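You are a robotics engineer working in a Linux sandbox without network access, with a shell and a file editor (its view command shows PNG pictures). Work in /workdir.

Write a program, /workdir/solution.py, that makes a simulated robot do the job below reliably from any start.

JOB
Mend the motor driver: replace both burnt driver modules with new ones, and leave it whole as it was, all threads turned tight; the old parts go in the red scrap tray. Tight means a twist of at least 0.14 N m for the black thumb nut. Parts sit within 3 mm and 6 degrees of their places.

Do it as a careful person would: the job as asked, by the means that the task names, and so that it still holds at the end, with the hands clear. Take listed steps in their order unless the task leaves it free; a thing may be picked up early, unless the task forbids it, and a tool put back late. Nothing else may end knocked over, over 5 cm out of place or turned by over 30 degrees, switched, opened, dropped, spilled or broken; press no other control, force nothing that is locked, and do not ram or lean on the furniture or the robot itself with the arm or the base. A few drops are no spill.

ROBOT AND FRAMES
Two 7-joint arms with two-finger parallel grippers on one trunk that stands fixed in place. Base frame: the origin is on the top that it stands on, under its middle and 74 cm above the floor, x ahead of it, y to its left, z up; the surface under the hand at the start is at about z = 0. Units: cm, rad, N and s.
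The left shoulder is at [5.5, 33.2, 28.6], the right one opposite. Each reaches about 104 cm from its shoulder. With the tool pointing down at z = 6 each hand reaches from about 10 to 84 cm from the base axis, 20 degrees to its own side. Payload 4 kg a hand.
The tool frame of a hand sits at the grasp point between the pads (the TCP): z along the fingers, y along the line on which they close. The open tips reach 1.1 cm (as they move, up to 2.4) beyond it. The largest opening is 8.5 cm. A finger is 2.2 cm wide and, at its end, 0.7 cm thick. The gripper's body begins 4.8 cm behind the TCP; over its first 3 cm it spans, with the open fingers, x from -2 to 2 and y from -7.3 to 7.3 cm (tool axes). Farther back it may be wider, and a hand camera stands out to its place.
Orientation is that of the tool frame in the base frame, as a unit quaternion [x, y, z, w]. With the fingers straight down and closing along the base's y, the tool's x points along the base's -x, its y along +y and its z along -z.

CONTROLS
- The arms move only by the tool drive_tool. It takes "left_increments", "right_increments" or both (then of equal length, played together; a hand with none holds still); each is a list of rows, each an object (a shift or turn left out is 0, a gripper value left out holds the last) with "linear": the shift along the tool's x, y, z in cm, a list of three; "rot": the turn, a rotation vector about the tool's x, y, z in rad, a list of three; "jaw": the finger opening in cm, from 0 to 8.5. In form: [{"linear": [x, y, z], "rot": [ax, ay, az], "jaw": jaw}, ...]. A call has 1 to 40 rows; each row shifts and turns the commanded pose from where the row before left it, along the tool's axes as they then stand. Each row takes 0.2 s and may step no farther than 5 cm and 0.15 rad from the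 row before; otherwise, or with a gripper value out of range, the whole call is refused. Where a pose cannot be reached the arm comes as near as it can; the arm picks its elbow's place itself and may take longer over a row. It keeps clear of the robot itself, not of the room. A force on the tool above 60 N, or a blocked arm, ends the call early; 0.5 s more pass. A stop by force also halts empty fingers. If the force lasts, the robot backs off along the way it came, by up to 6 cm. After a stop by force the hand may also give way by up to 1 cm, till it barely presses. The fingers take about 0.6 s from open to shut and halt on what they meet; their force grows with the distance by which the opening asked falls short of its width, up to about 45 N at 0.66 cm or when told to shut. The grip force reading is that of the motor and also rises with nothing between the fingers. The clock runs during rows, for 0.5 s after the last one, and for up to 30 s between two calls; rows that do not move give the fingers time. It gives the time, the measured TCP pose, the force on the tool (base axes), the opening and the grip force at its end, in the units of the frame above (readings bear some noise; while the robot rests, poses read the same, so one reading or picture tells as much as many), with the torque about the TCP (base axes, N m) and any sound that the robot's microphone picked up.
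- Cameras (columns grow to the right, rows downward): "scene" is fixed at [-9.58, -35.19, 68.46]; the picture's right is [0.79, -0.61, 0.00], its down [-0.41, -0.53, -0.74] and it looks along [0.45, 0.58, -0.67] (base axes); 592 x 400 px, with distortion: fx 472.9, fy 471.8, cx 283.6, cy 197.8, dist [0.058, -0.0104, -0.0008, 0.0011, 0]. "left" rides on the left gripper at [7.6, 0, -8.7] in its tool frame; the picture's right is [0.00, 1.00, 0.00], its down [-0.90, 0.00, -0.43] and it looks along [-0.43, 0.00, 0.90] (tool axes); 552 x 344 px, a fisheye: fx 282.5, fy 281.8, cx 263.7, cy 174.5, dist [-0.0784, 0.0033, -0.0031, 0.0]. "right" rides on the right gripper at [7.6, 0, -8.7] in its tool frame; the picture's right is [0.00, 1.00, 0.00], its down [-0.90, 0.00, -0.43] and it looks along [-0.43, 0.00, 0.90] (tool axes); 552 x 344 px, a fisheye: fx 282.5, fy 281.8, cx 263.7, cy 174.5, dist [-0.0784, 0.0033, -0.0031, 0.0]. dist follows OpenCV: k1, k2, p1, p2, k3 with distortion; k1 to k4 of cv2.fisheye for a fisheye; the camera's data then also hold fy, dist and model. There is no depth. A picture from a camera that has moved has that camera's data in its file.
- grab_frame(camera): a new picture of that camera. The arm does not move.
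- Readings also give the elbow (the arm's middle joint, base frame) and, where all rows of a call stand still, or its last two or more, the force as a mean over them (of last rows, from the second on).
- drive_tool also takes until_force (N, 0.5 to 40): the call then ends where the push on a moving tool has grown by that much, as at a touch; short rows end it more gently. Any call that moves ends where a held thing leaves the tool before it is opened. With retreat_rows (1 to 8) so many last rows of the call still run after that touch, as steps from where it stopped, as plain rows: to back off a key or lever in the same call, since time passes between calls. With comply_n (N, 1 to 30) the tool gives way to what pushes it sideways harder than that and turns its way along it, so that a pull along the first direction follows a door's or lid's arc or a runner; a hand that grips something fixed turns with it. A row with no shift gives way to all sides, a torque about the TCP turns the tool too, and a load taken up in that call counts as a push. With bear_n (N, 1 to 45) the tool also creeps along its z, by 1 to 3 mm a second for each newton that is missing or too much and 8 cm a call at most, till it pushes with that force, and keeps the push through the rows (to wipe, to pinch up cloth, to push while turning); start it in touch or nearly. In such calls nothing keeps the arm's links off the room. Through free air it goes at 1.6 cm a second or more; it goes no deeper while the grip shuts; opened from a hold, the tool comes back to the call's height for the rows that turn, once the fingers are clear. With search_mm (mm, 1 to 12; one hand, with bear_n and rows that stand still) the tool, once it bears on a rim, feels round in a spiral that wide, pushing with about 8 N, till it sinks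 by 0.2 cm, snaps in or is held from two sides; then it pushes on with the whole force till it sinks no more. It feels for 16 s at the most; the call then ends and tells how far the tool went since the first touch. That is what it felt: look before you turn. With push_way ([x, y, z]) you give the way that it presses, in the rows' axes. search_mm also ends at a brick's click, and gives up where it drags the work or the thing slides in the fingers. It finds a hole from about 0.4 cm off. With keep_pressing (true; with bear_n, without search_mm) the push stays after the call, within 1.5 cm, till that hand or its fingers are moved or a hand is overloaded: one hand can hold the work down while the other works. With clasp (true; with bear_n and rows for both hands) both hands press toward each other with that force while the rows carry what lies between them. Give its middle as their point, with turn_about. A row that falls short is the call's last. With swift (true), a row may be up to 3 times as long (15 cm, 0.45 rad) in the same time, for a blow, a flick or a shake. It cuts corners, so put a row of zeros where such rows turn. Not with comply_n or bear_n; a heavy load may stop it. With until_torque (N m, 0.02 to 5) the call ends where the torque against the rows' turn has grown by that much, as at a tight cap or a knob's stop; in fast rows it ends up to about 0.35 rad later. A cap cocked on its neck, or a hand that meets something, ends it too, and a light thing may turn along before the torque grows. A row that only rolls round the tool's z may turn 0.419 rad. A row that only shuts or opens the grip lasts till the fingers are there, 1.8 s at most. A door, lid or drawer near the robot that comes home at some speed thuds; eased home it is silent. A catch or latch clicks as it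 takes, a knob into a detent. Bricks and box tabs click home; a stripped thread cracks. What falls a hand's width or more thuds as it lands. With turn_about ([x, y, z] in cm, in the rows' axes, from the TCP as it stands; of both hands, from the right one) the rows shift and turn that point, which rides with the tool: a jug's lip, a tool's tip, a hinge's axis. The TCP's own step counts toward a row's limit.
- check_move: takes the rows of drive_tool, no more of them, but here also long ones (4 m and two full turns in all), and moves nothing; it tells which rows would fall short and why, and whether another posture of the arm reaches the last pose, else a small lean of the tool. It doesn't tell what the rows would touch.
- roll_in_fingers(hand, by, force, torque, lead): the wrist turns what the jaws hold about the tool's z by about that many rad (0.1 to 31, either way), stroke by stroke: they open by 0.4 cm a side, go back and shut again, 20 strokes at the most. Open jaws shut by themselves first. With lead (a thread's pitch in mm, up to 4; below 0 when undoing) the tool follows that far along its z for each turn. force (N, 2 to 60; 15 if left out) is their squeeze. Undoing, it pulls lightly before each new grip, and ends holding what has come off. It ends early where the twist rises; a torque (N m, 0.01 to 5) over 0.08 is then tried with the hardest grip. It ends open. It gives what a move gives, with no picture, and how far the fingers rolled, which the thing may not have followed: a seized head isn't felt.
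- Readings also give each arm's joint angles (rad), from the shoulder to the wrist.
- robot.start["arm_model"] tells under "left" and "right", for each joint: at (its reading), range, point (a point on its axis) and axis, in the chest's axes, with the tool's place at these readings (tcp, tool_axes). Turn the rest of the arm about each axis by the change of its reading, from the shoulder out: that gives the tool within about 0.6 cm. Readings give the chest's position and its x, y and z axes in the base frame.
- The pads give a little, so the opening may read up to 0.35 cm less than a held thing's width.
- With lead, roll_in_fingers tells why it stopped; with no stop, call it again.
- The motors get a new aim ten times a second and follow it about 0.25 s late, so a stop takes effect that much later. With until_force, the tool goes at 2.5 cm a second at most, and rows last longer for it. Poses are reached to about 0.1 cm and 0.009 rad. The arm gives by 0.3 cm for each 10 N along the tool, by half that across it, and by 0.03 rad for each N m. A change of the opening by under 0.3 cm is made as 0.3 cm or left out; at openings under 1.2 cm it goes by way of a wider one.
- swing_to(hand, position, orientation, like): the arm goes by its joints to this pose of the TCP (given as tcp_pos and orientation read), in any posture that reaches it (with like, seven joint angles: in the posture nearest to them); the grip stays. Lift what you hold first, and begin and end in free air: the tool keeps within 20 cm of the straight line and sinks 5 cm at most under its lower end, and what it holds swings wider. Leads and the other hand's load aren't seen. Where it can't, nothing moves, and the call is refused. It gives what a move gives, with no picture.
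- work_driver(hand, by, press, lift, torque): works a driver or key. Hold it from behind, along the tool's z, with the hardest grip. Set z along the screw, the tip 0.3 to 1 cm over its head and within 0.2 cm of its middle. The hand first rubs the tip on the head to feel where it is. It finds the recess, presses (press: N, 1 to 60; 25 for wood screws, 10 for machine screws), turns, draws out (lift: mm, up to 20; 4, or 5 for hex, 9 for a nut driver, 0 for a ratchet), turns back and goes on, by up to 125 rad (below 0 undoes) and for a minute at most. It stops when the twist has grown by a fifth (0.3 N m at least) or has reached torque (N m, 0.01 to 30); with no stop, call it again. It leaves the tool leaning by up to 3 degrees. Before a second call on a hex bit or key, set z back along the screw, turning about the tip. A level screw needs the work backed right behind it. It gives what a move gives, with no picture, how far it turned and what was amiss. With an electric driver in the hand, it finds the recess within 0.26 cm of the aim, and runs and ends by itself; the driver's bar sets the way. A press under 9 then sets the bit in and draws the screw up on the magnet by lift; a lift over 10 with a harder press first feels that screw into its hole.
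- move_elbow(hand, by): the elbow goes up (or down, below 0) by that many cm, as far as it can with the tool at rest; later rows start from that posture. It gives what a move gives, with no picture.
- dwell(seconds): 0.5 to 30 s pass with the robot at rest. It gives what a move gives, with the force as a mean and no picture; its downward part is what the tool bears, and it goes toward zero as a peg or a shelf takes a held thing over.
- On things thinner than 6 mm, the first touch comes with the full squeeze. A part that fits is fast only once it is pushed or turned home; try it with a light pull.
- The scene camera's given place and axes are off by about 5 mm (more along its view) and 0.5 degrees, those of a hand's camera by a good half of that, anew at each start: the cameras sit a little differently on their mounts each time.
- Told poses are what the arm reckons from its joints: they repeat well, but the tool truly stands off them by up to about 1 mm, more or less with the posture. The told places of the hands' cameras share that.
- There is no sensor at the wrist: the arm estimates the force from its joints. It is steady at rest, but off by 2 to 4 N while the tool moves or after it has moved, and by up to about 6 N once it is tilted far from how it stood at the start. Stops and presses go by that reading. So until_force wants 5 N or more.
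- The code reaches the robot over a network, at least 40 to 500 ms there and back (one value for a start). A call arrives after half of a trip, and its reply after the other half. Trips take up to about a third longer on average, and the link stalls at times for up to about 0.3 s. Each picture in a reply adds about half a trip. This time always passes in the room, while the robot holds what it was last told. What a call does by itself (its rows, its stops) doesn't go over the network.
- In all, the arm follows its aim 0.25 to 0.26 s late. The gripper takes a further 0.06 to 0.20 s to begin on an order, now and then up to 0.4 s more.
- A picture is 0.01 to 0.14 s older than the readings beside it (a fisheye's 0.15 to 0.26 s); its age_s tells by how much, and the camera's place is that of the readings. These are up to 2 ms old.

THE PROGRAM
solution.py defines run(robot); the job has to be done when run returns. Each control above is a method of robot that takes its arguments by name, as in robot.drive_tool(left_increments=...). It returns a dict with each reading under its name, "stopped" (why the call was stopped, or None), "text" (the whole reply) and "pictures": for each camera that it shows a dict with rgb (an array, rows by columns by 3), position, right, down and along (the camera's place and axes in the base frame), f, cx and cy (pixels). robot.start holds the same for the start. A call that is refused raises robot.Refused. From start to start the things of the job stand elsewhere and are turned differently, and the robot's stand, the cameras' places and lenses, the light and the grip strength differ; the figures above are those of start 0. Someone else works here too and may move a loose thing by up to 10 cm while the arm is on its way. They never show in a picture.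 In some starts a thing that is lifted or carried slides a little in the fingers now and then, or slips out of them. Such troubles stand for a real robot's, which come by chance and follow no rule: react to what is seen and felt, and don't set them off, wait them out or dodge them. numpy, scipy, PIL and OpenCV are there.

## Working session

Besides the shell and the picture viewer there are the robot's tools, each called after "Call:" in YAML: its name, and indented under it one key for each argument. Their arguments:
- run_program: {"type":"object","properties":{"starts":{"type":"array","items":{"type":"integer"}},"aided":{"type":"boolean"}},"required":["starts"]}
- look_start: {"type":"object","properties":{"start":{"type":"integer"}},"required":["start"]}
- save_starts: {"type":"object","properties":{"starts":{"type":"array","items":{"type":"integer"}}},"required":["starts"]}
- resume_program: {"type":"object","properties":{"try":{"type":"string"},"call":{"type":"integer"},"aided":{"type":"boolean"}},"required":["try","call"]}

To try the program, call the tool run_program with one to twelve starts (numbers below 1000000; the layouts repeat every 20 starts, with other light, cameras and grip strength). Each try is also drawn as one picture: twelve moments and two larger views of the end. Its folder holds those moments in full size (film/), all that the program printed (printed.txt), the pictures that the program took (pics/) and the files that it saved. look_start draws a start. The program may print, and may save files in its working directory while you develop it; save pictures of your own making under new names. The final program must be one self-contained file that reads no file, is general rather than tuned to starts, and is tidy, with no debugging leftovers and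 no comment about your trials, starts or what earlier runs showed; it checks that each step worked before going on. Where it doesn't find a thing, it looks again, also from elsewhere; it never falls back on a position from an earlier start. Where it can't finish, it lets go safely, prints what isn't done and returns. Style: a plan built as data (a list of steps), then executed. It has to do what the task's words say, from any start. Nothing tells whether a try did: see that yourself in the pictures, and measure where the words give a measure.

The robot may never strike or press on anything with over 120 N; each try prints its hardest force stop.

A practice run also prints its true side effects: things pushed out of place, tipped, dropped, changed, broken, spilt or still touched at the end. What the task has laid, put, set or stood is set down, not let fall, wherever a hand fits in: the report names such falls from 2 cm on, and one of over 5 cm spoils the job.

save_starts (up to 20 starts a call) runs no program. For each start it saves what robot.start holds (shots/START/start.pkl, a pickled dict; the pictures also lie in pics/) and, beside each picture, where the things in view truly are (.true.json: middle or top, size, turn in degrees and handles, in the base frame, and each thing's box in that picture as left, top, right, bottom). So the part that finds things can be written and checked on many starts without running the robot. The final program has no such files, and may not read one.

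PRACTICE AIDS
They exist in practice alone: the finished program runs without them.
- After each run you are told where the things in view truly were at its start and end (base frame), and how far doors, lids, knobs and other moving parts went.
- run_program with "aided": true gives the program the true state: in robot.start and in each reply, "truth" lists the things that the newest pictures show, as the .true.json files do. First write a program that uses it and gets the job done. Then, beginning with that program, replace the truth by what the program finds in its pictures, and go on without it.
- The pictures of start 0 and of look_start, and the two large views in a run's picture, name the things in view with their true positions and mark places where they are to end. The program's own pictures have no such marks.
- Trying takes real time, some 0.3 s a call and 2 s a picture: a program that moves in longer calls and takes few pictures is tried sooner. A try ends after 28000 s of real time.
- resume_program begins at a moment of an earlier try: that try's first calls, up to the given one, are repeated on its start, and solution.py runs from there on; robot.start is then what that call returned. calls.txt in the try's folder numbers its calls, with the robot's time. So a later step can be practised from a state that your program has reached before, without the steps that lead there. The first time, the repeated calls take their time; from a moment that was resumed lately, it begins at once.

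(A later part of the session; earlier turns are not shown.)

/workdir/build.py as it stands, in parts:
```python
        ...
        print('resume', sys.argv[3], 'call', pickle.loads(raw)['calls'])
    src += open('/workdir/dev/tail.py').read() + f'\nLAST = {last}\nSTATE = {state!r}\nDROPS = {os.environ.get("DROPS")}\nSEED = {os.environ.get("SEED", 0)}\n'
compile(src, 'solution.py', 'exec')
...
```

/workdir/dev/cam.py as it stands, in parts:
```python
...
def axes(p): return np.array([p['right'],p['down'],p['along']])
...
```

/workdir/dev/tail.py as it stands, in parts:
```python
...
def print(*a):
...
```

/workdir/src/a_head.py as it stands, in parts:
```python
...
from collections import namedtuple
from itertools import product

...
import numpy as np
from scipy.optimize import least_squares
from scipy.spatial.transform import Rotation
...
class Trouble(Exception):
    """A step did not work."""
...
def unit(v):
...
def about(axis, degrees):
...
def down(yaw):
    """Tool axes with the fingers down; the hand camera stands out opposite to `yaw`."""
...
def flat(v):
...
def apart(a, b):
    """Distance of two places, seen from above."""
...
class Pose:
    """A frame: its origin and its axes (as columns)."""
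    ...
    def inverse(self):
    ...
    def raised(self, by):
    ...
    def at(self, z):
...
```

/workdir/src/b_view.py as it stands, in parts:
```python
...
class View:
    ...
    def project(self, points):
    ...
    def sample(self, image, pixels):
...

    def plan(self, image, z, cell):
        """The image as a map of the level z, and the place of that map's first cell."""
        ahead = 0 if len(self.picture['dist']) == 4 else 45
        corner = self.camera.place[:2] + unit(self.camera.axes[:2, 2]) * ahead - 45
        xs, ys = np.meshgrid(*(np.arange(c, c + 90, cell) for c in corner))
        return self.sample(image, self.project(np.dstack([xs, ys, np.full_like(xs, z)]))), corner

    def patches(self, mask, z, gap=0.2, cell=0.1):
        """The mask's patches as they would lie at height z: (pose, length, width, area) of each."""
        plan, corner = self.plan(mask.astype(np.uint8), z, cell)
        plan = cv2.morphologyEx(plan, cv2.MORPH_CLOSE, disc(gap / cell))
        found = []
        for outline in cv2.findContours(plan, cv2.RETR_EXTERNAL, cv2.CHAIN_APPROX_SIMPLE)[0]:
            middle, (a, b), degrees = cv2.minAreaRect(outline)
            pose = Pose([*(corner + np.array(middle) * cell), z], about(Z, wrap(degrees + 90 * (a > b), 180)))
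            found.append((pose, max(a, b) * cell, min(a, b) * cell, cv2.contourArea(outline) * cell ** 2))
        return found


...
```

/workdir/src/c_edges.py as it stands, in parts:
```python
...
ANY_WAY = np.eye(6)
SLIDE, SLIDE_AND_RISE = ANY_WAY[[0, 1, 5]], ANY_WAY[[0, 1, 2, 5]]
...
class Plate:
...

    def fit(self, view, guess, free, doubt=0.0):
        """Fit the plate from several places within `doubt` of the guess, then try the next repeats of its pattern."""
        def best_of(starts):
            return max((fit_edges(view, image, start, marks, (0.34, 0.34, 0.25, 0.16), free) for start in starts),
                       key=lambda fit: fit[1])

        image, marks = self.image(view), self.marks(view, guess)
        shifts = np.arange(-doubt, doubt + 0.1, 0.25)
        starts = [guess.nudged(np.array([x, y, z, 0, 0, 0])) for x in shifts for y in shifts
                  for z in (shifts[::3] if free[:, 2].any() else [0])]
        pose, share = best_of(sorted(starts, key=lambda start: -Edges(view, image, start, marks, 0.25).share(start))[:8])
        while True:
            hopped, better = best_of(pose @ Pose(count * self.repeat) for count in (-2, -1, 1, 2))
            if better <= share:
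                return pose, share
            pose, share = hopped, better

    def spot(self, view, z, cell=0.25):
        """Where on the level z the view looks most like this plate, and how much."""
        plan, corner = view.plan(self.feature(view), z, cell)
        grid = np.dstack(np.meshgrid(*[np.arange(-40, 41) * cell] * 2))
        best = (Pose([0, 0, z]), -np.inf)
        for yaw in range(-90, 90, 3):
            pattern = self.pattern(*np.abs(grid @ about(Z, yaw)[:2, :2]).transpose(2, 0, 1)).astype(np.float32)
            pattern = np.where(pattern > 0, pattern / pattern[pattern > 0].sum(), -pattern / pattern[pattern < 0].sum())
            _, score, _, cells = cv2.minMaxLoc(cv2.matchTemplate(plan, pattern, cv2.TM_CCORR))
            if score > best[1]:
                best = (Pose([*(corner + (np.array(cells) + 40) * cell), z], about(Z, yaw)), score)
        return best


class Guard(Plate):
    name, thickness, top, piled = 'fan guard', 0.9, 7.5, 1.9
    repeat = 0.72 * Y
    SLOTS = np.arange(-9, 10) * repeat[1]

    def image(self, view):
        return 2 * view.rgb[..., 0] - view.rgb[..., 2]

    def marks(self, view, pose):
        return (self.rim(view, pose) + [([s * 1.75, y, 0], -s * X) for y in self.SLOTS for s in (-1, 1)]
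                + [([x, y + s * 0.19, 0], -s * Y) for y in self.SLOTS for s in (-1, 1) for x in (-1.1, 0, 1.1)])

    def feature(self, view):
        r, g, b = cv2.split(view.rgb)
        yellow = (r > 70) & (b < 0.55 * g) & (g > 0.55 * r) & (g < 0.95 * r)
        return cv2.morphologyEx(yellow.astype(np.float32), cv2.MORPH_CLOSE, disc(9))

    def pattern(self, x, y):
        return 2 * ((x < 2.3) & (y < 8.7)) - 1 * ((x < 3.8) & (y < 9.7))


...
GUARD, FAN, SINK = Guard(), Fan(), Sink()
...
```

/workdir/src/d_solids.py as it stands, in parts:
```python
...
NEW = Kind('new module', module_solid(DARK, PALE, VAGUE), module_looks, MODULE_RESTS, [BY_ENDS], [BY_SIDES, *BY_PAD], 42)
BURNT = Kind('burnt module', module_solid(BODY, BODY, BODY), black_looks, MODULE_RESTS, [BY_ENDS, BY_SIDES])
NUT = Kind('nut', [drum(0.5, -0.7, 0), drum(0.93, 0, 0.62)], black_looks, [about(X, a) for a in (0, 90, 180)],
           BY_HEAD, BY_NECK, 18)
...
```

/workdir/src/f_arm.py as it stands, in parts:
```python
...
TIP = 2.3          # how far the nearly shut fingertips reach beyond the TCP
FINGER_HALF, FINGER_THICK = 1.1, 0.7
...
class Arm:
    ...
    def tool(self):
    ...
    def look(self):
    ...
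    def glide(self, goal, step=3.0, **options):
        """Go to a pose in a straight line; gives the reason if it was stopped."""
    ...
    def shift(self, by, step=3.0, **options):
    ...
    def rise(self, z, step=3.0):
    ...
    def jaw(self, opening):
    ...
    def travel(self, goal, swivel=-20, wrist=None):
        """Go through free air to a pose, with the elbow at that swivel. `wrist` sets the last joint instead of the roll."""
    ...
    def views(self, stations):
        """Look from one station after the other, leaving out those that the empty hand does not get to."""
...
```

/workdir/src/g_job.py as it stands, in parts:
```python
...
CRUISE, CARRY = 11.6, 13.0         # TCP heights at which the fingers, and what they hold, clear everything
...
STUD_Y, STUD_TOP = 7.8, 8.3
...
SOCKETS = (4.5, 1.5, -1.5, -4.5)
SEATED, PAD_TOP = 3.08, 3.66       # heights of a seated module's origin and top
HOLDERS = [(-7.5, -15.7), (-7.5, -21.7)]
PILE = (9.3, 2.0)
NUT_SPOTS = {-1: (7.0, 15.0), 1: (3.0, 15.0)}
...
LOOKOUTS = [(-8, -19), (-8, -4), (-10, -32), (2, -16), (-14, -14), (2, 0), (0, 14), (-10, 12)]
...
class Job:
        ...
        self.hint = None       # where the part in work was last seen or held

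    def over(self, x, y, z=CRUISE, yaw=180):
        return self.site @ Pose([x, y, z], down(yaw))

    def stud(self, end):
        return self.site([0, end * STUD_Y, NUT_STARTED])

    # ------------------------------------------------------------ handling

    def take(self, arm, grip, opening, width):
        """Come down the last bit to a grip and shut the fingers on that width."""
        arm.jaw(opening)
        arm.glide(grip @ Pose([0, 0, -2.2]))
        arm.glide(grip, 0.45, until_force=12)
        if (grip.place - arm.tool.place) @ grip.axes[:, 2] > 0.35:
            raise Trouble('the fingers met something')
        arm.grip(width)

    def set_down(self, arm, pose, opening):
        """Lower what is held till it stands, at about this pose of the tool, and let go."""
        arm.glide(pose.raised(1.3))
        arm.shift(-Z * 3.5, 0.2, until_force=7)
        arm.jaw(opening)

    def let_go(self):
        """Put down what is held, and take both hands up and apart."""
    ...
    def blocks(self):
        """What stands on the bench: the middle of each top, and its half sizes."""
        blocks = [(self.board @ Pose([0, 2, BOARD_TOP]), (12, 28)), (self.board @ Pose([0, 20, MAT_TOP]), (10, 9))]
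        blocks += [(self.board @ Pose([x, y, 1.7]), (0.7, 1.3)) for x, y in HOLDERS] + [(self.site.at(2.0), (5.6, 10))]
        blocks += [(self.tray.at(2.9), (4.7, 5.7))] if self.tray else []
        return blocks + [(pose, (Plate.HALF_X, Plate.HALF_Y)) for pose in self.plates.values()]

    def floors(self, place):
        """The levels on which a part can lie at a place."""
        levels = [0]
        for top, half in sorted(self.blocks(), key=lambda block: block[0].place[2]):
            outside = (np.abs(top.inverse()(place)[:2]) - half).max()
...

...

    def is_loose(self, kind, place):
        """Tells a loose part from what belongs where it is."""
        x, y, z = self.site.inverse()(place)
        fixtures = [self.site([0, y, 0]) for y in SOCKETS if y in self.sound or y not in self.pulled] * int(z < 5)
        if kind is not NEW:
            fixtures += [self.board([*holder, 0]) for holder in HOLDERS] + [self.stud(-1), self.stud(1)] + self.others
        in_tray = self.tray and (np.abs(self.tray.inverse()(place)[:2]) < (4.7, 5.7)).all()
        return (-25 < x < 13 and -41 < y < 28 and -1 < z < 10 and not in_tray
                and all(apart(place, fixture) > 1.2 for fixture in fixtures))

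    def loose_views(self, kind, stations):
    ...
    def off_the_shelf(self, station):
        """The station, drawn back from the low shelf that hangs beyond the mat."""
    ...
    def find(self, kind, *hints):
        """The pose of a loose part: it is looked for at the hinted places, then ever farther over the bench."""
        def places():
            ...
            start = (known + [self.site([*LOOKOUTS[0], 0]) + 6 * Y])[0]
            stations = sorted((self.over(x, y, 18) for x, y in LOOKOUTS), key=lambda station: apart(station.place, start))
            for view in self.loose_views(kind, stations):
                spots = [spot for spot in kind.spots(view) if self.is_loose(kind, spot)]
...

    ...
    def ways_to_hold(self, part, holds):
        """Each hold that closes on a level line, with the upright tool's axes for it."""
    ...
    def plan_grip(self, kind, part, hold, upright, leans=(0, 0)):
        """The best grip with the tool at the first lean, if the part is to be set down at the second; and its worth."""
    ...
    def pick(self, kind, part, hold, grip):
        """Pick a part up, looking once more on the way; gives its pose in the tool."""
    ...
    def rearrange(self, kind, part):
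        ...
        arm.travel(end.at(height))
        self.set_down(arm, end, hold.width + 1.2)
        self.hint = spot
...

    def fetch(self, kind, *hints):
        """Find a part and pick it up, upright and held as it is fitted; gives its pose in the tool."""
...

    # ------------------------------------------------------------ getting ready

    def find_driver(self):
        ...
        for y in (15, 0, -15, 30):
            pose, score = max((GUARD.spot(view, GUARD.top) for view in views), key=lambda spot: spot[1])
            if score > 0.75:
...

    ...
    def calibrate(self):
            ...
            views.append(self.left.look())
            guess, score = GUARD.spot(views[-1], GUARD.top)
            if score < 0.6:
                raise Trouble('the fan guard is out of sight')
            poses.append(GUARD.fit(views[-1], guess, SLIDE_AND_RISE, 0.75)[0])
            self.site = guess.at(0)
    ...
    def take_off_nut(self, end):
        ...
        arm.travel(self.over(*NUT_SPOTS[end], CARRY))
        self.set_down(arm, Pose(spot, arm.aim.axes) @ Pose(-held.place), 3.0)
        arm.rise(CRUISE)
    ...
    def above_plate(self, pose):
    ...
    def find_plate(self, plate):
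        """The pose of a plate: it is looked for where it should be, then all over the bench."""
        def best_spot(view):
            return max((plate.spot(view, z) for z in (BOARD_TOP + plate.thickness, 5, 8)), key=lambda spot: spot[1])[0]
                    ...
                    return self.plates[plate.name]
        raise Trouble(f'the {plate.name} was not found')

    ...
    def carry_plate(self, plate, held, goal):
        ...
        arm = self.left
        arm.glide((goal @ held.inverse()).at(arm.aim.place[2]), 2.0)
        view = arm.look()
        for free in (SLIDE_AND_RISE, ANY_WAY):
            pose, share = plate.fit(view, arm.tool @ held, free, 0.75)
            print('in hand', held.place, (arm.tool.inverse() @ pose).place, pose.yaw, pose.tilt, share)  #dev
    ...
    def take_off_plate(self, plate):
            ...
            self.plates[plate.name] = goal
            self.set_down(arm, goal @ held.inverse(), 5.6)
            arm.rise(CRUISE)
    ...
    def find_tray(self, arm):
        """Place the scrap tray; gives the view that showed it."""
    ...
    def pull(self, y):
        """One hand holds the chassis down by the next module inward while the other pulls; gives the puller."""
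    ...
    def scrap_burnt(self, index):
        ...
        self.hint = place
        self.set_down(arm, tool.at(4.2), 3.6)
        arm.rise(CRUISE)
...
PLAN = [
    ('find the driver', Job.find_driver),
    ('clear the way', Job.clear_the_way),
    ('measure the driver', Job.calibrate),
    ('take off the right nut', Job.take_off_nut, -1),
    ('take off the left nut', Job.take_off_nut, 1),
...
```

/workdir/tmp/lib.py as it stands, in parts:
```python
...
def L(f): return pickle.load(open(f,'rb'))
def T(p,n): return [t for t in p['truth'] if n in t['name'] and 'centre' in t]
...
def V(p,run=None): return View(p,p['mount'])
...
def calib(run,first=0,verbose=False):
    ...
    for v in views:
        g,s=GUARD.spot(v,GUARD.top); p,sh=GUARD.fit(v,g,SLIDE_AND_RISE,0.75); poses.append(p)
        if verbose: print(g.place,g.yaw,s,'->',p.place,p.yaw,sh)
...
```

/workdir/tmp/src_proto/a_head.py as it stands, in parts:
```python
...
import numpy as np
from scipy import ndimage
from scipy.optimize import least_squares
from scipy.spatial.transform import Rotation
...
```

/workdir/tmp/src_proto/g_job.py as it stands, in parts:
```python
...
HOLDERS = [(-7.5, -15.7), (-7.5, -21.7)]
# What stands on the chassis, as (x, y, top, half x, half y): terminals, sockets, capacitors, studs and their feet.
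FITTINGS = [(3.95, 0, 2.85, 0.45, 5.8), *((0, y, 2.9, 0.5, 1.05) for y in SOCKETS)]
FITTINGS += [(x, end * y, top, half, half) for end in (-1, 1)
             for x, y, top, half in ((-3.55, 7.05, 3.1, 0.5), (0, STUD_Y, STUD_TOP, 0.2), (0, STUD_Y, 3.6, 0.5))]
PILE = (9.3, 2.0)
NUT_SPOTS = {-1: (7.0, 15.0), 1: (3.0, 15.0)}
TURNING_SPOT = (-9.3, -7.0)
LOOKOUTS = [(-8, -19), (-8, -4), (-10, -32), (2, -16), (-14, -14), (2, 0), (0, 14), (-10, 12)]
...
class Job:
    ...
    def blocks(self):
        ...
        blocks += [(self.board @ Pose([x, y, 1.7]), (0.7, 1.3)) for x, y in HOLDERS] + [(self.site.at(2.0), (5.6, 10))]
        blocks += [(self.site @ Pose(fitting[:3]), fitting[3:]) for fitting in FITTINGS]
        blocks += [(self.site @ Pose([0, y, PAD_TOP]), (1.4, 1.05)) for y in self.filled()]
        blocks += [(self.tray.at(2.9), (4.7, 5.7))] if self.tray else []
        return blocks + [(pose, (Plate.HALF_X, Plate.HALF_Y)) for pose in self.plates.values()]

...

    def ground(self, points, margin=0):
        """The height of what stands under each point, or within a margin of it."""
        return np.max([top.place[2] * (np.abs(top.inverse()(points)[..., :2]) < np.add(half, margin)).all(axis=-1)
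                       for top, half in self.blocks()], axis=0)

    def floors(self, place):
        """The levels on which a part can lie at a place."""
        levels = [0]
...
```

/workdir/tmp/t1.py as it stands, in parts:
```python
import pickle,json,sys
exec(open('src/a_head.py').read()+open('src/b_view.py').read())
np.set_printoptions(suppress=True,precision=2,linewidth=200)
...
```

```bash
cd /workdir && python3 dev/mont.py tmp/v.png 0.9 3 runs/031_start22/p{377,380,382}.pkl runs/031_start21/p{123,125,207}.pkl runs/031_start22/p105.pkl runs/029_start7/p347.pkl runs/031_start27/p140.pkl
```

```text
(no output)
```

View /workdir/tmp/v.png

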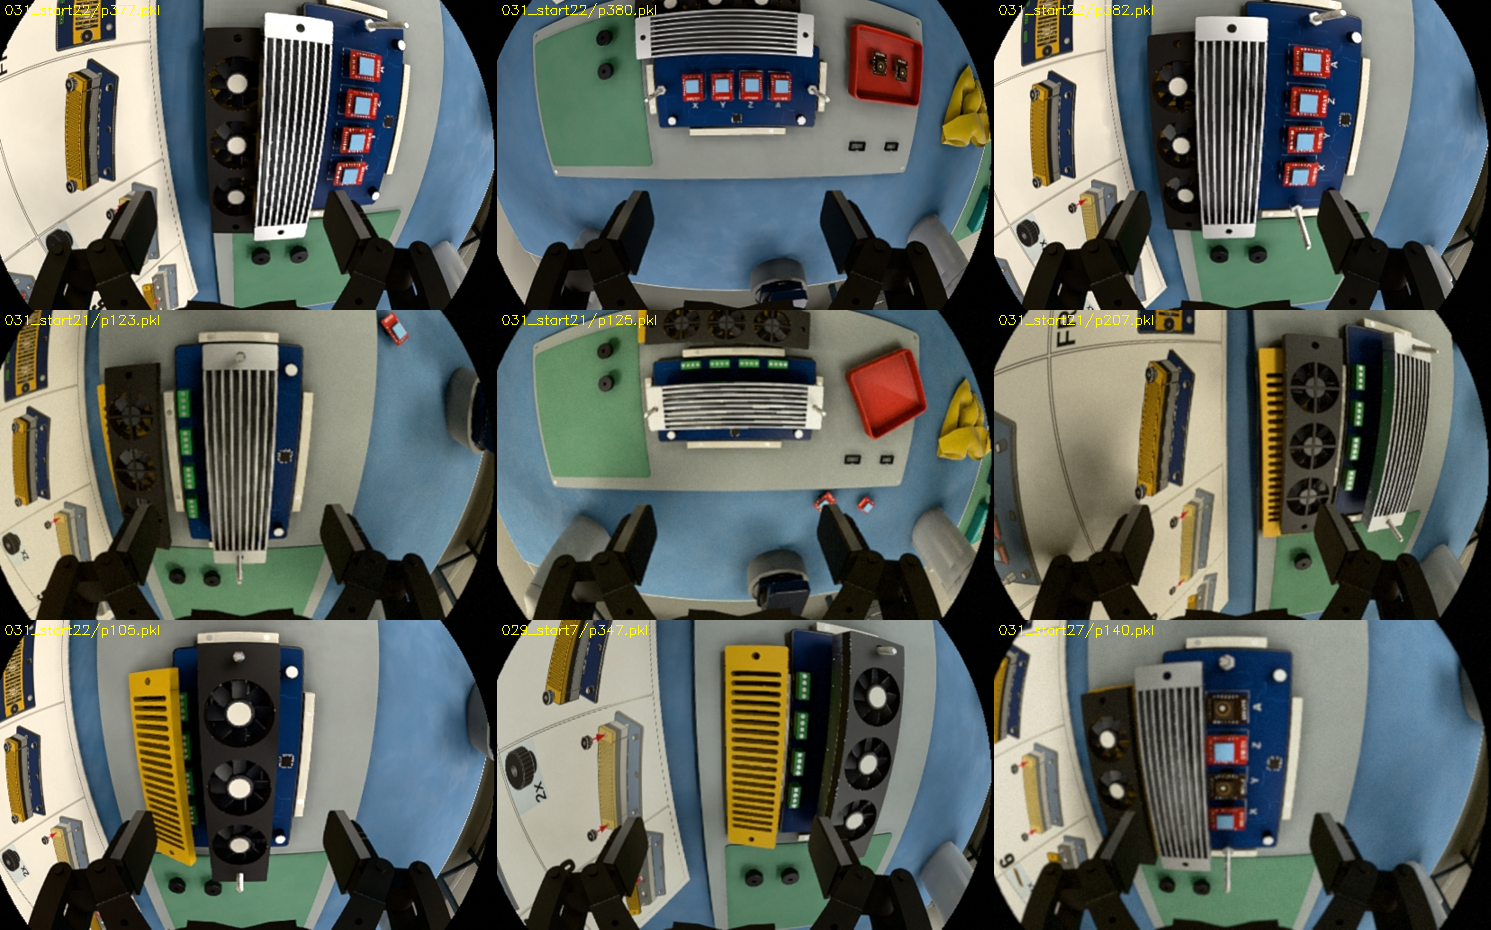

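```bash
cd /workdir && python3 - <<'EOF'
s=open('src/c_edges.py').read()
old=s[s.index('    def spot(self, view, z, cell=0.25):'):s.index('class Guard(Plate):')]
new='''    def spot(self, view, levels, allowed=np.isfinite, cell=0.25):
        """Where on these levels, among the allowed places, the view looks most like this plate, and how much."""
        grid, feature, spots = np.dstack(np.meshgrid(*[np.arange(-40, 41) * cell] * 2)), self.feature(view), []
        for z in levels:
            places = view.level(z, cell)
            plan, middles = view.sample(feature, view.project(places)), places[40:-40, 40:-40]
            mask = np.uint8(allowed(middles))
            for yaw in range(-90, 90, 3):
                pattern = self.pattern(*np.abs(grid @ about(Z, yaw)[:2, :2]).transpose(2, 0, 1)).astype(np.float32)
                pattern = np.where(pattern > 0, pattern / pattern[pattern > 0].sum(), -pattern / pattern[pattern < 0].sum())
                _, score, _, best = cv2.minMaxLoc(cv2.matchTemplate(plan, pattern, cv2.TM_CCORR), mask)
                spots.append((Pose(middles[best[::-1]], about(Z, yaw)), score))
        return max(spots, key=lambda spot: spot[1])


'''
s=s.replace(old,new).replace("allowed=np.isfinite,","allowed=lambda places: places[..., 0] > 0,")
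open('src/c_edges.py','w').write(s)
s=open('src/b_view.py').read()
old=s[s.index('    def plan(self, image, z, cell):'):s.index('        plan = cv2.morphologyEx(plan, cv2.MORPH_CLOSE')]
new='''    def level(self, z, cell):
        """A square grid of places at height z, around what the camera looks at."""
        ahead = 0 if len(self.picture['dist']) == 4 else 45
        corner = self.camera.place[:2] + unit(self.camera.axes[:2, 2]) * ahead - 45
        xs, ys = np.meshgrid(*(np.arange(c, c + 90, cell) for c in corner))
        return np.dstack([xs, ys, np.full_like(xs, z)])

    def patches(self, mask, z, gap=0.2, cell=0.1):
        """The mask's patches as they would lie at height z: (pose, length, width, area) of each."""
        places = self.level(z, cell)
        plan = self.sample(np.uint8(mask), self.project(places))
'''
s=s.replace(old,new).replace("pose = Pose([*(corner + np.array(middle) * cell), z], about(","pose = Pose(places[0, 0] + flat(middle) * cell, about(")
open('src/b_view.py','w').write(s)
s=open('src/g_job.py').read()
s=s.replace("GUARD.spot(view, GUARD.top)","GUARD.spot(view, [GUARD.top])").replace("GUARD.spot(views[-1], GUARD.top)","GUARD.spot(views[-1], [GUARD.top])")
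open('src/g_job.py','w').write(s)
EOF
sed -i 's/GUARD.spot(v,GUARD.top)/GUARD.spot(v,[GUARD.top])/' tmp/lib.py
cat > tmp/t52.py <<'EOF'
exec(open('tmp/lib.py').read())
cases=[('031_start22',SINK,(377,380,382,385,388,391,399,402,417,419,422)),('031_start22',GUARD,(105,)),('029_start7',GUARD,(347,)),('031_start27',SINK,(140,150))]
for run,pl,ns in cases:
  for n in ns:
    p=L(f'runs/{run}/p{n:03d}.pkl'); v=V(p); site=Pose(*p['site']); t=T(p,pl.name)[0]
    def allowed(pp):
        x,y,_=np.moveaxis(site.inverse()(pp),-1,0); return (-25<x)&(x<13)&(-41<y)&(y<28)
    t0=time.time(); g,s=pl.spot(v,np.arange(2,9,1.),allowed); t1=time.time()
    out=''
    for free in (SLIDE_AND_RISE,ANY_WAY):
        q,sh=pl.fit(v,g,free,0.75); out+=f' | {q.place-t["centre"]} {q.tilt:.0f} {sh:.2f}'
    print(run,n,'tcp',p['tcp'][2].round(),g.place-t['centre'],round(g.yaw),round(s,2),out,round(t1-t0,1),round(time.time()-t1,1))
EOF
python3 tmp/t52.py
```

```text
031_start22 377 tcp 12.0 [-28.905   9.043   3.1  ] 3 0.56  | [-30.339   8.775   2.759] 0 0.36 | [-30.492   8.843   2.745] 1 0.38 0.9 1.1
031_start22 380 tcp 20.0 [-0.281  0.689  4.1  ] 0 0.74  | [-0.005  0.943  4.254] 0 0.46 | [-0.126  0.134  0.863] 3 1.00 0.6 0.8
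031_start22 382 tcp 12.0 [-0.034  0.523  2.1  ] 0 0.63  | [-0.097  0.051  0.875] 0 1.00 | [-0.107  0.051  0.896] 3 1.00 0.8 1.2
031_start22 385 tcp 20.0 [-0.161  1.43   4.1  ] -12 0.55  | [0.532 2.408 2.342] 0 0.51 | [0.514 1.994 2.391] 5 0.55 1.0 1.3
031_start22 388 tcp 12.0 [-0.052 -1.513  2.1  ] -3 0.64  | [-0.083  0.058  0.884] 0 0.99 | [-0.096 -0.028  0.942] 3 0.95 1.0 1.3
031_start22 391 tcp 20.0 [ 2.939 26.478  0.1  ] 18 0.49  | [ 1.109 25.724  0.551] 0 0.17 | [ 3.273 26.876 -0.634] 24 0.20 0.8 1.0
031_start22 399 tcp 12.0 [-0.126 -1.837  2.1  ] 0 0.58  | [-0.07   0.056  0.905] 0 0.98 | [-0.084  0.034  0.95 ] 4 1.00 0.7 1.0
031_start22 402 tcp 20.0 [ 0.318 -2.842  4.1  ] 0 0.49  | [ 1.165 -3.615  4.456] 0 0.50 | [ 0.688 -2.602  4.315] 6 0.57 0.9 1.2
031_start22 417 tcp 20.0 [0.478 0.728 4.1  ] 0 0.59  | [-0.142  0.118  0.82 ] 0 1.00 | [-0.143  0.142  0.842] 2 1.00 0.9 1.2
031_start22 419 tcp 12.0 [0.095 0.433 2.1  ] 0 0.61  | [-0.078  0.056  0.915] 0 1.00 | [-0.089  0.053  0.912] 4 1.00 0.7 0.8
031_start22 422 tcp 20.0 [0.368 2.478 4.1  ] 0 0.53  | [-0.102  0.142  0.837] 0 0.99 | [-0.095  0.285  1.043] 3 1.00 0.7 0.9
031_start22 105 tcp 12.0 [ 0.076 -0.028 -0.4  ] 3 0.81  | [-0.678  0.019  0.234] 0 0.46 | [-0.559  0.04  -0.154] 20 0.50 0.7 1.2
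029_start7 347 tcp 12.0 [-0.128 -0.031  0.   ] 0 0.92  | [ 0.029 -0.013  0.426] 0 0.80 | [ 0.097 -0.02   0.422] 14 1.00 0.6 1.0
031_start27 140 tcp 12.0 [-0.417 -0.358  2.2  ] 0 0.6  | [-0.066 -0.127  0.837] 0 0.98 | [-0.09  -0.099  0.916] 1 1.00 0.7 1.0
031_start27 150 tcp 12.0 [-0.097  0.132  2.2  ] 0 0.63  | [-0.059 -0.097  0.793] 0 1.00 | [-0.061 -0.103  0.921] 1 1.00 0.7 0.9
```

```bash
cd /workdir && python3 - <<'EOF'
s=open('src/g_job.py').read()
old=s[s.index('        def best_spot(view):'):s.index("        raise Trouble(f'the {plate.name} was not found')")]
new='''        def spot(view):
            return plate.spot(view, np.arange(2.0, 9), self.in_reach)[0]

        def fits(view, guess):
            yield plate.fit(view, guess, SLIDE_AND_RISE)
            guess = spot(view)
            for lean in (0, 20, -20):
                yield plate.fit(view, guess @ Pose(0 * X, about(Y, lean)), ANY_WAY)

        self.left.jaw(8.5)
        overviews = self.left.views(self.over(x, y, 20) for x, y in LOOKOUTS)
        for guess in chain([self.plates[plate.name]], map(spot, overviews)):
            self.left.travel(self.off_the_shelf(self.above_plate(Pose(guess.place, about(Z, guess.yaw)))))
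            for pose, share in fits(self.left.look(), guess):
                print(plate.name, pose.place, pose.yaw, pose.tilt, share)  #dev
                if share > 0.85:
                    level = min((plate.top, plate.piled), key=lambda z: abs(z - pose.place[2]))
                    self.plates[plate.name] = pose.at(level) if abs(level - pose.place[2]) < 0.2 else pose
                    return self.plates[plate.name]
'''
s=s.replace(old,new).replace("for x, y in LOOKOUTS)\n        for guess in chain","for x, y in [(0, 0), *LOOKOUTS])\n        for guess in chain")
s=s.replace('''    def is_loose(self, kind, place):
        """Tells a loose part from what belongs where it is."""
        x, y, z = self.site.inverse()(place)
        fixtures = [self.site([0, y, 0]) for y in SOCKETS if y in self.sound or y not in self.pulled] * int(z < 5)
''','''    def is_loose(self, kind, place):
        """Tells a loose part from what belongs where it is."""
        fixtures = [self.site([0, y, 0]) for y in SOCKETS if y in self.sound or y not in self.pulled] * int(place[2] < 5)
''')
s=s.replace('''        return (-25 < x < 13 and -41 < y < 28 and -1 < z < 10 and not in_tray
                and all(apart(place, fixture) > 1.2 for fixture in fixtures))
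''','''        return self.in_reach(place) and not in_tray and all(apart(place, fixture) > 1.2 for fixture in fixtures)
''')
s=s.replace('''    # ------------------------------------------------------------ handling
''','''    def in_reach(self, places):
        """Which places lie in the work area, this side of the leaflet."""
        local = self.site.inverse()(places)
        return ((local > (-25, -41, -1)) & (local < (13, 28, 10))).all(axis=-1)

    # ------------------------------------------------------------ handling
''')
s=s.replace("GUARD.fit(views[-1], guess, SLIDE_AND_RISE, 0.75)","GUARD.fit(views[-1], guess, SLIDE_AND_RISE)").replace("plate.fit(view, arm.tool @ held, free, 0.75)","plate.fit(view, arm.tool @ held, free)")
open('src/g_job.py','w').write(s)
s=open('src/c_edges.py').read()
s=s.replace("def fit(self, view, guess, free, doubt=0.0):","def fit(self, view, guess, free, doubt=0.75):")
open('src/c_edges.py','w').write(s)
s=open('src/a_head.py').read()
s=s.replace("from itertools import product","from itertools import chain, product")
open('src/a_head.py','w').write(s)
EOF
grep -n "chain" src/*.py | grep -v "self.chain\|#dev"; for r in 23 25 26 27 4 22; do echo == $r; sed -n '/^DROP scrap\|^DROP fit/,$p' runs/031_start$r/log.txt | grep "DROP\|picture\|Trouble\|burnt module \[" | cut -c1-120 | head -9; done
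```

```text
src/a_head.py:7:from itertools import chain, product
src/g_job.py:451:        for guess in chain([self.plates[plate.name]], map(spot, overviews)):
== 23
DROP scrap the second burnt module [28.54, 11.15, 13.19] None
Trouble with "scrap the second burnt module": it slipped out of the fingers
   292 picture left
   295 picture left
   297 picture left
burnt module [28.863 11.537  1.6  ] [29.315 11.036  3.421] 39.12649246666194 0.0 2.3413904183373586 0.3978904361396231
   301 picture left
Trouble with "scrap the second burnt module": the fingers met something
   310 picture left
== 25
DROP scrap the first burnt module [28.46, 18.93, 6.06] None
Trouble with "scrap the first burnt module": it slipped out of the fingers
   184 picture left
Trouble with "scrap the first burnt module": the grip missed
   213 picture left
Trouble with "scrap the first burnt module": the grip missed
   242 picture left
Trouble with "scrap the first burnt module": the grip missed
== 26
DROP scrap the first burnt module [33.45, 14.94, 13.26] None
Trouble with "scrap the first burnt module": it slipped out of the fingers
   181 picture left
   185 picture left
   187 picture left
burnt module [32.263 13.125  1.6  ] [32.923 12.965  3.08 ] 88.80085566698442 0.0 2.0 0.4885358107569941
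burnt module [37.863 13.525  1.6  ] [37.868 13.676  0.698] -179.4650717238601 83.999999999916 -0.3597557270769538 1.2949
   190 picture left
burnt module [32.745 13.223  2.691] [33.18  13.183  3.003] -137.4905928844464 41.99999999995802 2.0 0.5633984292625791
== 27
DROP scrap the second burnt module [33.41, 2.92, 13.21] None
Trouble with "scrap the second burnt module": it slipped out of the fingers
   282 picture left
   285 picture left
   287 picture left
burnt module [33.949  1.576  3.082] [33.599  1.52   3.058] -95.5174892467801 83.999999999916 2.0 0.3626600518671804
   292 picture left
Trouble with "scrap the second burnt module": the burnt module is no longer where it was
   298 picture left
== 4
DROP scrap the first burnt module [33.55, 14.69, 11.09] None
Trouble with "scrap the first burnt module": it slipped out of the fingers
   178 picture left
   182 picture left
   184 picture left
burnt module [34.05  13.649  3.314] [33.613 13.697  2.1  ] -175.61362833722646 83.999999999916 1.0427403140062428 0.6648
burnt module [33.459 14.897  1.6  ] [33.385 14.323  1.531] -3.3954962072361456 83.999999999916 0.4732600823302924 0.9185
burnt module [33.353 13.566  1.6  ] [33.557 13.67   1.996] -174.468895644456 83.999999999916 0.9384882858878432 0.662772
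   187 picture left
== 22
DROP fit the first new module [29.4, -6.59, 10.64] None
Trouble with "fit the first new module": it slipped out of the fingers
   223 picture left
   227 picture left
   229 picture left
   233 picture left
   242 picture left
   248 picture left
   256 picture left
```

```bash
cd /workdir && python3 dev/mont.py tmp/v.png 1.3 3 runs/031_start23/p{295,297}.pkl@100,20,460,300 runs/031_start25/p184.pkl@100,20,460,300 runs/031_start26/p{185,187}.pkl@100,20,460,300 runs/031_start27/p{285,287}.pkl@100,20,460,300 runs/031_start4/p{182,184}.pkl@100,20,460,300; python3 - <<'EOF'
exec(open('tmp/lib.py').read())
for r,n in ((23,295),(25,184),(26,185),(27,285),(4,182)):
    p=L(f'runs/031_start{r}/p{n}.pkl'); site=Pose(*p['site'])
    print(r,[(site.inverse()(t['centre']),t['yaw'],t.get('tilt'),t['foot_top_z']) for t in T(p,'burnt')])
EOF
cat tmp/t47.py
```

```text
23 [(array([  3.905, -15.276,   2.2  ]), 179.0, 0, [1.4, 3.1]), (array([ 0.848, -6.56 ,  3.3  ]), 92.0, 142, [1.6, 5.1])]
25 [(array([-0.362,  1.226,  3.3  ]), -92.0, 75, [1.7, 4.8]), (array([-0.017, -4.471,  2.8  ]), -90.0, 0, [2.0, 3.6])]
26 [(array([-1.342,  0.832,  3.   ]), -126.0, 124, [1.7, 4.4]), (array([ 0.005, -4.357,  2.8  ]), -90.0, 0, [2.0, 3.6])]
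27 [(array([  4.167, -19.285,   2.2  ]), 163.0, 0, [1.4, 3.1]), (array([ -0.241, -10.189,   2.4  ]), -30.0, 92, [1.0, 3.8])]
4 [(array([-3.398,  4.896,  2.7  ]), -27.0, 42, [1.2, 4.3]), (array([-0.055, -4.488,  2.8  ]), -90.0, 0, [2.0, 3.6])]
# all triples of measuring views in runs: carve and compare with the truth
exec(open('tmp/t33.py').read().split('def cases')[0])
def triples(runs):
    for run in runs:
        fs=sorted(glob.glob(f'runs/{run}/p*.pkl'),key=lambda f:int(re.search(r'p(\d+)\.pkl',f)[1])); ps=[L(f) for f in fs]
        for i in range(len(ps)-2):
            a,b,c=ps[i:i+3]
            if all(abs(p['tcp'][2]-11.6)<0.2 for p in (a,b,c)) and abs(apart(a['tcp'],b['tcp'])-7)<0.4 and abs(apart(a['tcp'],c['tcp'])-7)<0.4:
                yield run,fs[i],(a,b,c)
def setup(run,ps):
    a=ps[0]; job=job_of(run,a); job.site=Pose(*a['site']); st=a['step']
    kind,name=(NUT,'thumb nut') if 'nut' in st else (BURNT,'burnt driver') if 'burnt' in st else (NEW,'red driver')
    if kind is BURNT:
        job.pulled.append(job.burnt[int('second' in st)])
        tr=[t for p in ps for t in T(p,'scrap tray')]
        if job.tray is None and tr: job.tray=Pose([*tr[0]['centre'][:2],0],about(Z,tr[0]['yaw']+90))
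    return job,kind,name
def one(c):
    run,f,ps=c; job,kind,name=setup(run,ps); a=ps[0]; t0=tm.time()
    views=[V(p,run) for p in ps]; cells=job.carve(kind,views,a['tcp']); dt=tm.time()-t0
    ts=sorted([t for p in ps for t in T(p,name)],key=lambda t:apart(t['centre'],a['tcp'])); t=ts[0] if ts and apart(ts[0]['centre'],a['tcp'])<4 else None
    row=[]
    for v in views:
        im=v.rgb*1.3; m=kind.colour(v)>0.45; cv2.drawContours(im,cv2.findContours(np.uint8(m),1,1)[0],-1,(0,255,0))
        if len(cells):
            mm=np.zeros(m.shape,np.uint8); u=v.project(cells).astype(int); u=u[(u>=0).all(1)&(u<[552,344]).all(1)]; mm[u[:,1],u[:,0]]=1
            cv2.drawContours(im,cv2.findContours(cv2.dilate(mm,disc(3)),0,1)[0],-1,(255,0,255))
        u=v.project(np.array([*a['tcp'][:2],t['centre'][2] if t else 2])).astype(int); r=70
        row.append(cv2.resize(cv2.copyMakeBorder(im,r,r,r,r,0)[u[1]:u[1]+2*r,u[0]:u[0]+2*r],None,fx=1.2,fy=1.2))
    im=np.uint8(np.hstack(row).clip(0,255)).copy(); cv2.putText(im,f[5:-4]+f' {len(cells)*CELL**3:.1f}',(2,12),0,0.45,(255,255,0))
    return f"{f[5:-4]} {kind.name[:5]} near {job.site.inverse()(a['tcp'])[:2].round(1)} vol {len(cells)*CELL**3:.2f} mid {cells.mean(0).round(1) if len(cells) else ''} truth {(t['centre'],t['tilt']) if t else None} {dt:.1f}s",im
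if __name__=='__main__':
    cs=[];seen=set()
    for c in triples(sys.argv[1:]):
        key=(c[0],tuple(np.round(c[2][0]['tcp'][:2]/2.5)))
        if key not in seen: seen.add(key); cs.append(c)
    with Pool(2) as P: out=P.map(one,cs)
    for r,_ in out: print(r)
    ims=[im for _,im in out][:30]; ims+=[ims[0]*0]*(-len(ims)%3)
    cv2.imwrite('tmp/v.png',np.vstack([np.hstack(ims[i:i+3]) for i in range(0,len(ims),3)])[...,::-1])
```

View /workdir/tmp/v.png

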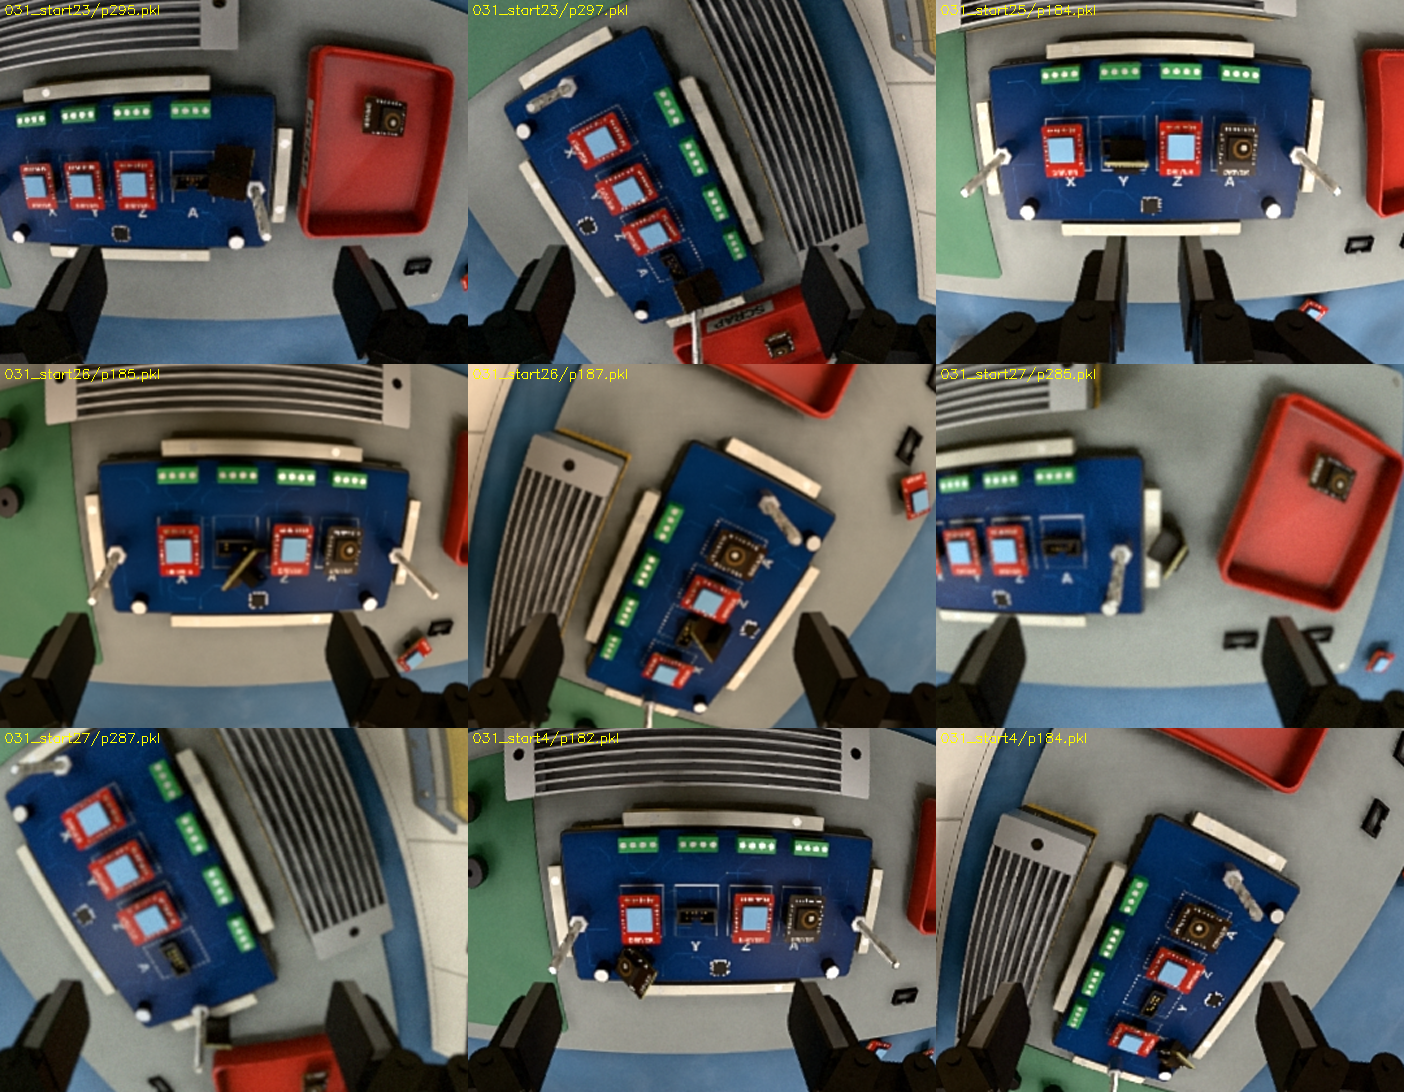

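```bash
cd /workdir && python3 - <<'EOF'
s=open('src/a_head.py').read()
s=s.replace("from scipy.optimize","from scipy import ndimage\nfrom scipy.optimize")
open('src/a_head.py','w').write(s)
s=open('src/g_job.py').read()
s=s.replace('''HOLDERS = [(-7.5, -15.7), (-7.5, -21.7)]
''','''# What stands on the chassis, as (x, y, top, half x, half y): terminals, sockets, capacitors, studs and their feet.
FITTINGS = [(3.95, 0, 2.85, 0.45, 5.8), *((0, y, 2.9, 0.5, 1.05) for y in SOCKETS)]
FITTINGS += [(x, end * y, top, half, half) for end in (-1, 1)
             for x, y, top, half in ((-3.55, 7.05, 3.1, 0.5), (0, STUD_Y, STUD_TOP, 0.2), (0, STUD_Y, 3.6, 0.5))]
NEST = (6.5, 11.5)                 # half sizes of the chassis with its nest
HOLDERS = [(-7.5, -15.7), (-7.5, -21.7)]
''')
s=s.replace('''        blocks += [(self.tray.at(2.9), (4.7, 5.7))] if self.tray else []
''','''        blocks += [(self.site @ Pose(fitting[:3]), fitting[3:]) for fitting in FITTINGS]
        blocks += [(self.site @ Pose([0, y, PAD_TOP]), (1.4, 1.05)) for y in SOCKETS if y in self.sound or y not in self.pulled]
        blocks += [(self.tray.at(2.9), (4.7, 5.7))] if self.tray else []
''')
s=s.replace('''    def floors(self, place):
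''','''    def ground(self, points, margin=0):
        """The height of what stands under each point, or within a margin of it."""
        return np.max([top.place[2] * (np.abs(top.inverse()(points)[..., :2]) < np.add(half, margin)).all(axis=-1)
                       for top, half in self.blocks()], axis=0)

    def floors(self, place):
''')
s=s.replace('''    def set_down(self, arm, pose, opening):
        """Lower what is held till it stands, at about this pose of the tool, and let go."""
        arm.glide(pose.raised(1.3))
        arm.shift(-Z * 3.5, 0.2, until_force=7)
        arm.jaw(opening)
''','''    def set_down(self, arm, pose):
        """Lower what is held till it stands, at about this pose of the tool, and let go."""
        arm.glide(pose.raised(1.3))
        arm.shift(-Z * 4.0, 0.2, until_force=7)
        arm.jaw(arm.holds + 1.1)
''')
s=s.replace("self.set_down(arm, end, hold.width + 1.2)","self.set_down(arm, end)").replace("@ Pose(-held.place), 3.0)","@ Pose(-held.place))").replace("goal @ held.inverse(), 5.6)","goal @ held.inverse())").replace("self.set_down(arm, tool.at(4.2), 3.6)","self.set_down(arm, tool.at(5.2))")
s=s.replace('''    def is_loose(self, kind, place):
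        """Tells a loose part from what belongs where it is."""
        fixtures = [self.site([0, y, 0]) for y in SOCKETS if y in self.sound or y not in self.pulled] * int(place[2] < 5)
        if kind is not NEW:
            fixtures += [self.board([*holder, 0]) for holder in HOLDERS] + [self.stud(-1), self.stud(1)] + self.others
        in_tray = self.tray and (np.abs(self.tray.inverse()(place)[:2]) < (4.7, 5.7)).all()
        return self.in_reach(place) and not in_tray and all(apart(place, fixture) > 1.2 for fixture in fixtures)
''','''    def is_loose(self, kind, place):
        """Tells a loose part from what belongs where it is."""
        fixtures = [self.board([*holder, 0]) for holder in HOLDERS] + [self.stud(-1), self.stud(1)] + self.others
        zones = [(self.tray, (4.7, 5.7))] * bool(self.tray) + [(self.site, (4.5, 9.5))] * (kind is not NUT)
        return (self.in_reach(place) and (kind is NEW or all(apart(place, fixture) > 1.2 for fixture in fixtures))
                and not any((np.abs(zone.inverse()(place)[:2]) < half).all() for zone, half in zones))
''')
s=s.replace('''    # ------------------------------------------------------------ getting ready
''','''    # ------------------------------------------------------------ modules that have fallen into the chassis

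    def carve(self, kind, views, cell=0.2):
        """The space that a module fills there, however it lies: the cells that have its colour in all views."""
        cells = self.site(np.moveaxis(np.mgrid[-NEST[0]:NEST[0]:cell, -NEST[1]:NEST[1]:cell, 1:6:cell], 0, -1))
        shown = np.array([view.sample(kind.looks(view.rgb)[..., 1], view.project(cells.reshape(len(cells), -1, 3))) > 0.45
                          for view in views]).reshape(-1, *cells.shape[:3])
        heights = cells[..., 2] - self.ground(cells[:, :, :1], 0.15)
        solid = (heights > 0.1) & (heights < 2.7) & (shown.sum(axis=0) > 1)
        points = cells[solid][:, None]
        rays = [points + (view.camera.place - points) * np.linspace(0.02, 0.4, 20)[:, None] for view in views]
        hidden = [(self.ground(ray) > ray[..., 2]).any(axis=1) for ray in rays]
        solid[solid] = (shown[:, solid] | hidden).all(axis=0) & ((shown[:, solid] > hidden).sum(axis=0) > 1)
        labels, count = ndimage.label(solid)
        shapes = [cells[labels == label] for label in range(1, count + 1)]
        return sorted((shape for shape in shapes if len(shape) * cell ** 3 > 2), key=len, reverse=True)

    def grip_on(self, shape, yaw, aside):
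        """An upright grip on a shape, as low as the fingers can shut there: its worth, pose and opening."""
        frame = Pose(shape.mean(axis=0), down(yaw)) @ Pose(X * aside)
        x, y, _ = frame.inverse()(shape).T
        between = np.abs(x) < FINGER_HALF + 0.2
        opening = min(6, np.ptp(y[between]) + 0.9)
        frame = frame @ Pose(Y * (y[between].min() + y[between].max()) / 2)
        sweep = frame([[a, b, TIP - 3 * max(0, abs(b) - opening / 2 - FINGER_THICK)]
                       for a in np.linspace(-1, 1, 7) * FINGER_HALF for b in np.linspace(-1, 1, 33) * (opening / 2 + 2.7)])
        grip = frame.raised((self.ground(sweep, 0.15) - sweep[:, 2]).max() + 0.15)
        x, _, z = grip.inverse()(shape).T
        return ((np.abs(x) < FINGER_HALF) & (z < TIP - 0.2)).mean() - 0.05 * opening, grip, opening

    def salvage(self, kind):
        """Pick a module out of the open chassis, if one lies in it; tells whether the hand holds something."""
        arm = self.left
        arm.jaw(8.5)
        views = list(arm.views(self.over(0, y, CRUISE + 1, yaw) for y, yaw in ((3, 270), (0, 180), (-3, 90))))
        shapes = self.carve(kind, views)
        print('shapes', [(self.site.inverse()(s.mean(axis=0)), len(s) * 0.008) for s in shapes])  #dev
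        for shape in shapes[:2]:
            worth, grip, opening = max((self.grip_on(shape, yaw, aside) for yaw in range(90, 270, 15)
                                        for aside in np.linspace(-1, 1, 7)), key=lambda plan: plan[0])
            print('salvage', worth, self.site.inverse()(grip.place), grip.yaw, opening)  #dev
            arm.travel(grip.at(CRUISE))
            arm.jaw(opening)
            arm.glide(grip.at(8))
            arm.glide(grip, 0.45, until_force=8)
            arm.jaw(0)
            arm.holds = arm.width if arm.width > 0.15 else None
            if arm.shift(Z * 3, 0.5, until_force=10):
                arm.jaw(opening)
            arm.rise(CARRY)
            if arm.holds:
                return True
        return False

    # ------------------------------------------------------------ getting ready
''')
open('src/g_job.py','w').write(s)
EOF
cat > dev/extra.py <<'EOF'
def drop_test(job, kind):
    arm = job.left; rng = job.robot.rng
    name = 'burnt' if kind is BURNT else 'red driver'
    def truth():
        arm.travel(job.over(0, 0, 16)); arm.look()
        res = job.robot.r.grab_frame(camera='left'); job.robot.n += 1
        print('TRUTH', [(job.site.inverse()(t['centre']), t['yaw'], t.get('tilt')) for t in res['truth'] if name in t['name'] and 'centre' in t])
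    if kind is BURNT:
        job.find_tray(arm); job.pull(job.burnt[0])
    else:
        job.fetch(NEW)
    for k in range(10):
        arm.rise(CARRY)
        arm.travel(job.over(rng.uniform(-3.5, 3.5), rng.uniform(-8, 8), rng.uniform(11.6, 13), rng.uniform(90, 270)))
        arm.jaw(arm.width + 0.8)
        print('DROP', k)
        for attempt in range(3):
            truth()
            try:
                if job.salvage(kind): break
                print('NOTHING')
                job.others = list(job.nuts.values())
                part = job.find(kind, None)
                (grip, _), hold = max(((job.plan_grip(kind, part, hold, upright), hold) for hold, upright in job.ways_to_hold(part, kind.holds)), key=lambda plan: plan[0][1])
                job.pick(kind, part, hold, grip); print('PICKED'); break
            except Trouble as e:
                print('Trouble', e); job.let_go()
        else:
            print('LOST', k); return
        print('HELD', k, attempt, arm.width)
PLAN[9] = ('drop burnt', drop_test, BURNT)
EOF
python3 - <<'EOF'
s=open('/workdir/build.py').read()
s=s.replace("src += open('/workdir/dev/tail.py').read() +","src += open('/workdir/dev/tail.py').read() + (open(os.environ['EXTRA']).read() if 'EXTRA' in os.environ else '') +")
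open('/workdir/build.py','w').write(s)
EOF
ls runs/029_start*/state9.pkl; EXTRA=dev/extra.py python3 build.py dev 10 029_start0 9
```

```text
runs/029_start0/state9.pkl
runs/029_start10/state9.pkl
runs/029_start13/state9.pkl
runs/029_start17/state9.pkl
runs/029_start18/state9.pkl
runs/029_start19/state9.pkl
runs/029_start3/state9.pkl
runs/029_start5/state9.pkl
runs/029_start6/state9.pkl
runs/029_start7/state9.pkl
runs/029_start8/state9.pkl
resume 029_start0 call 138
```

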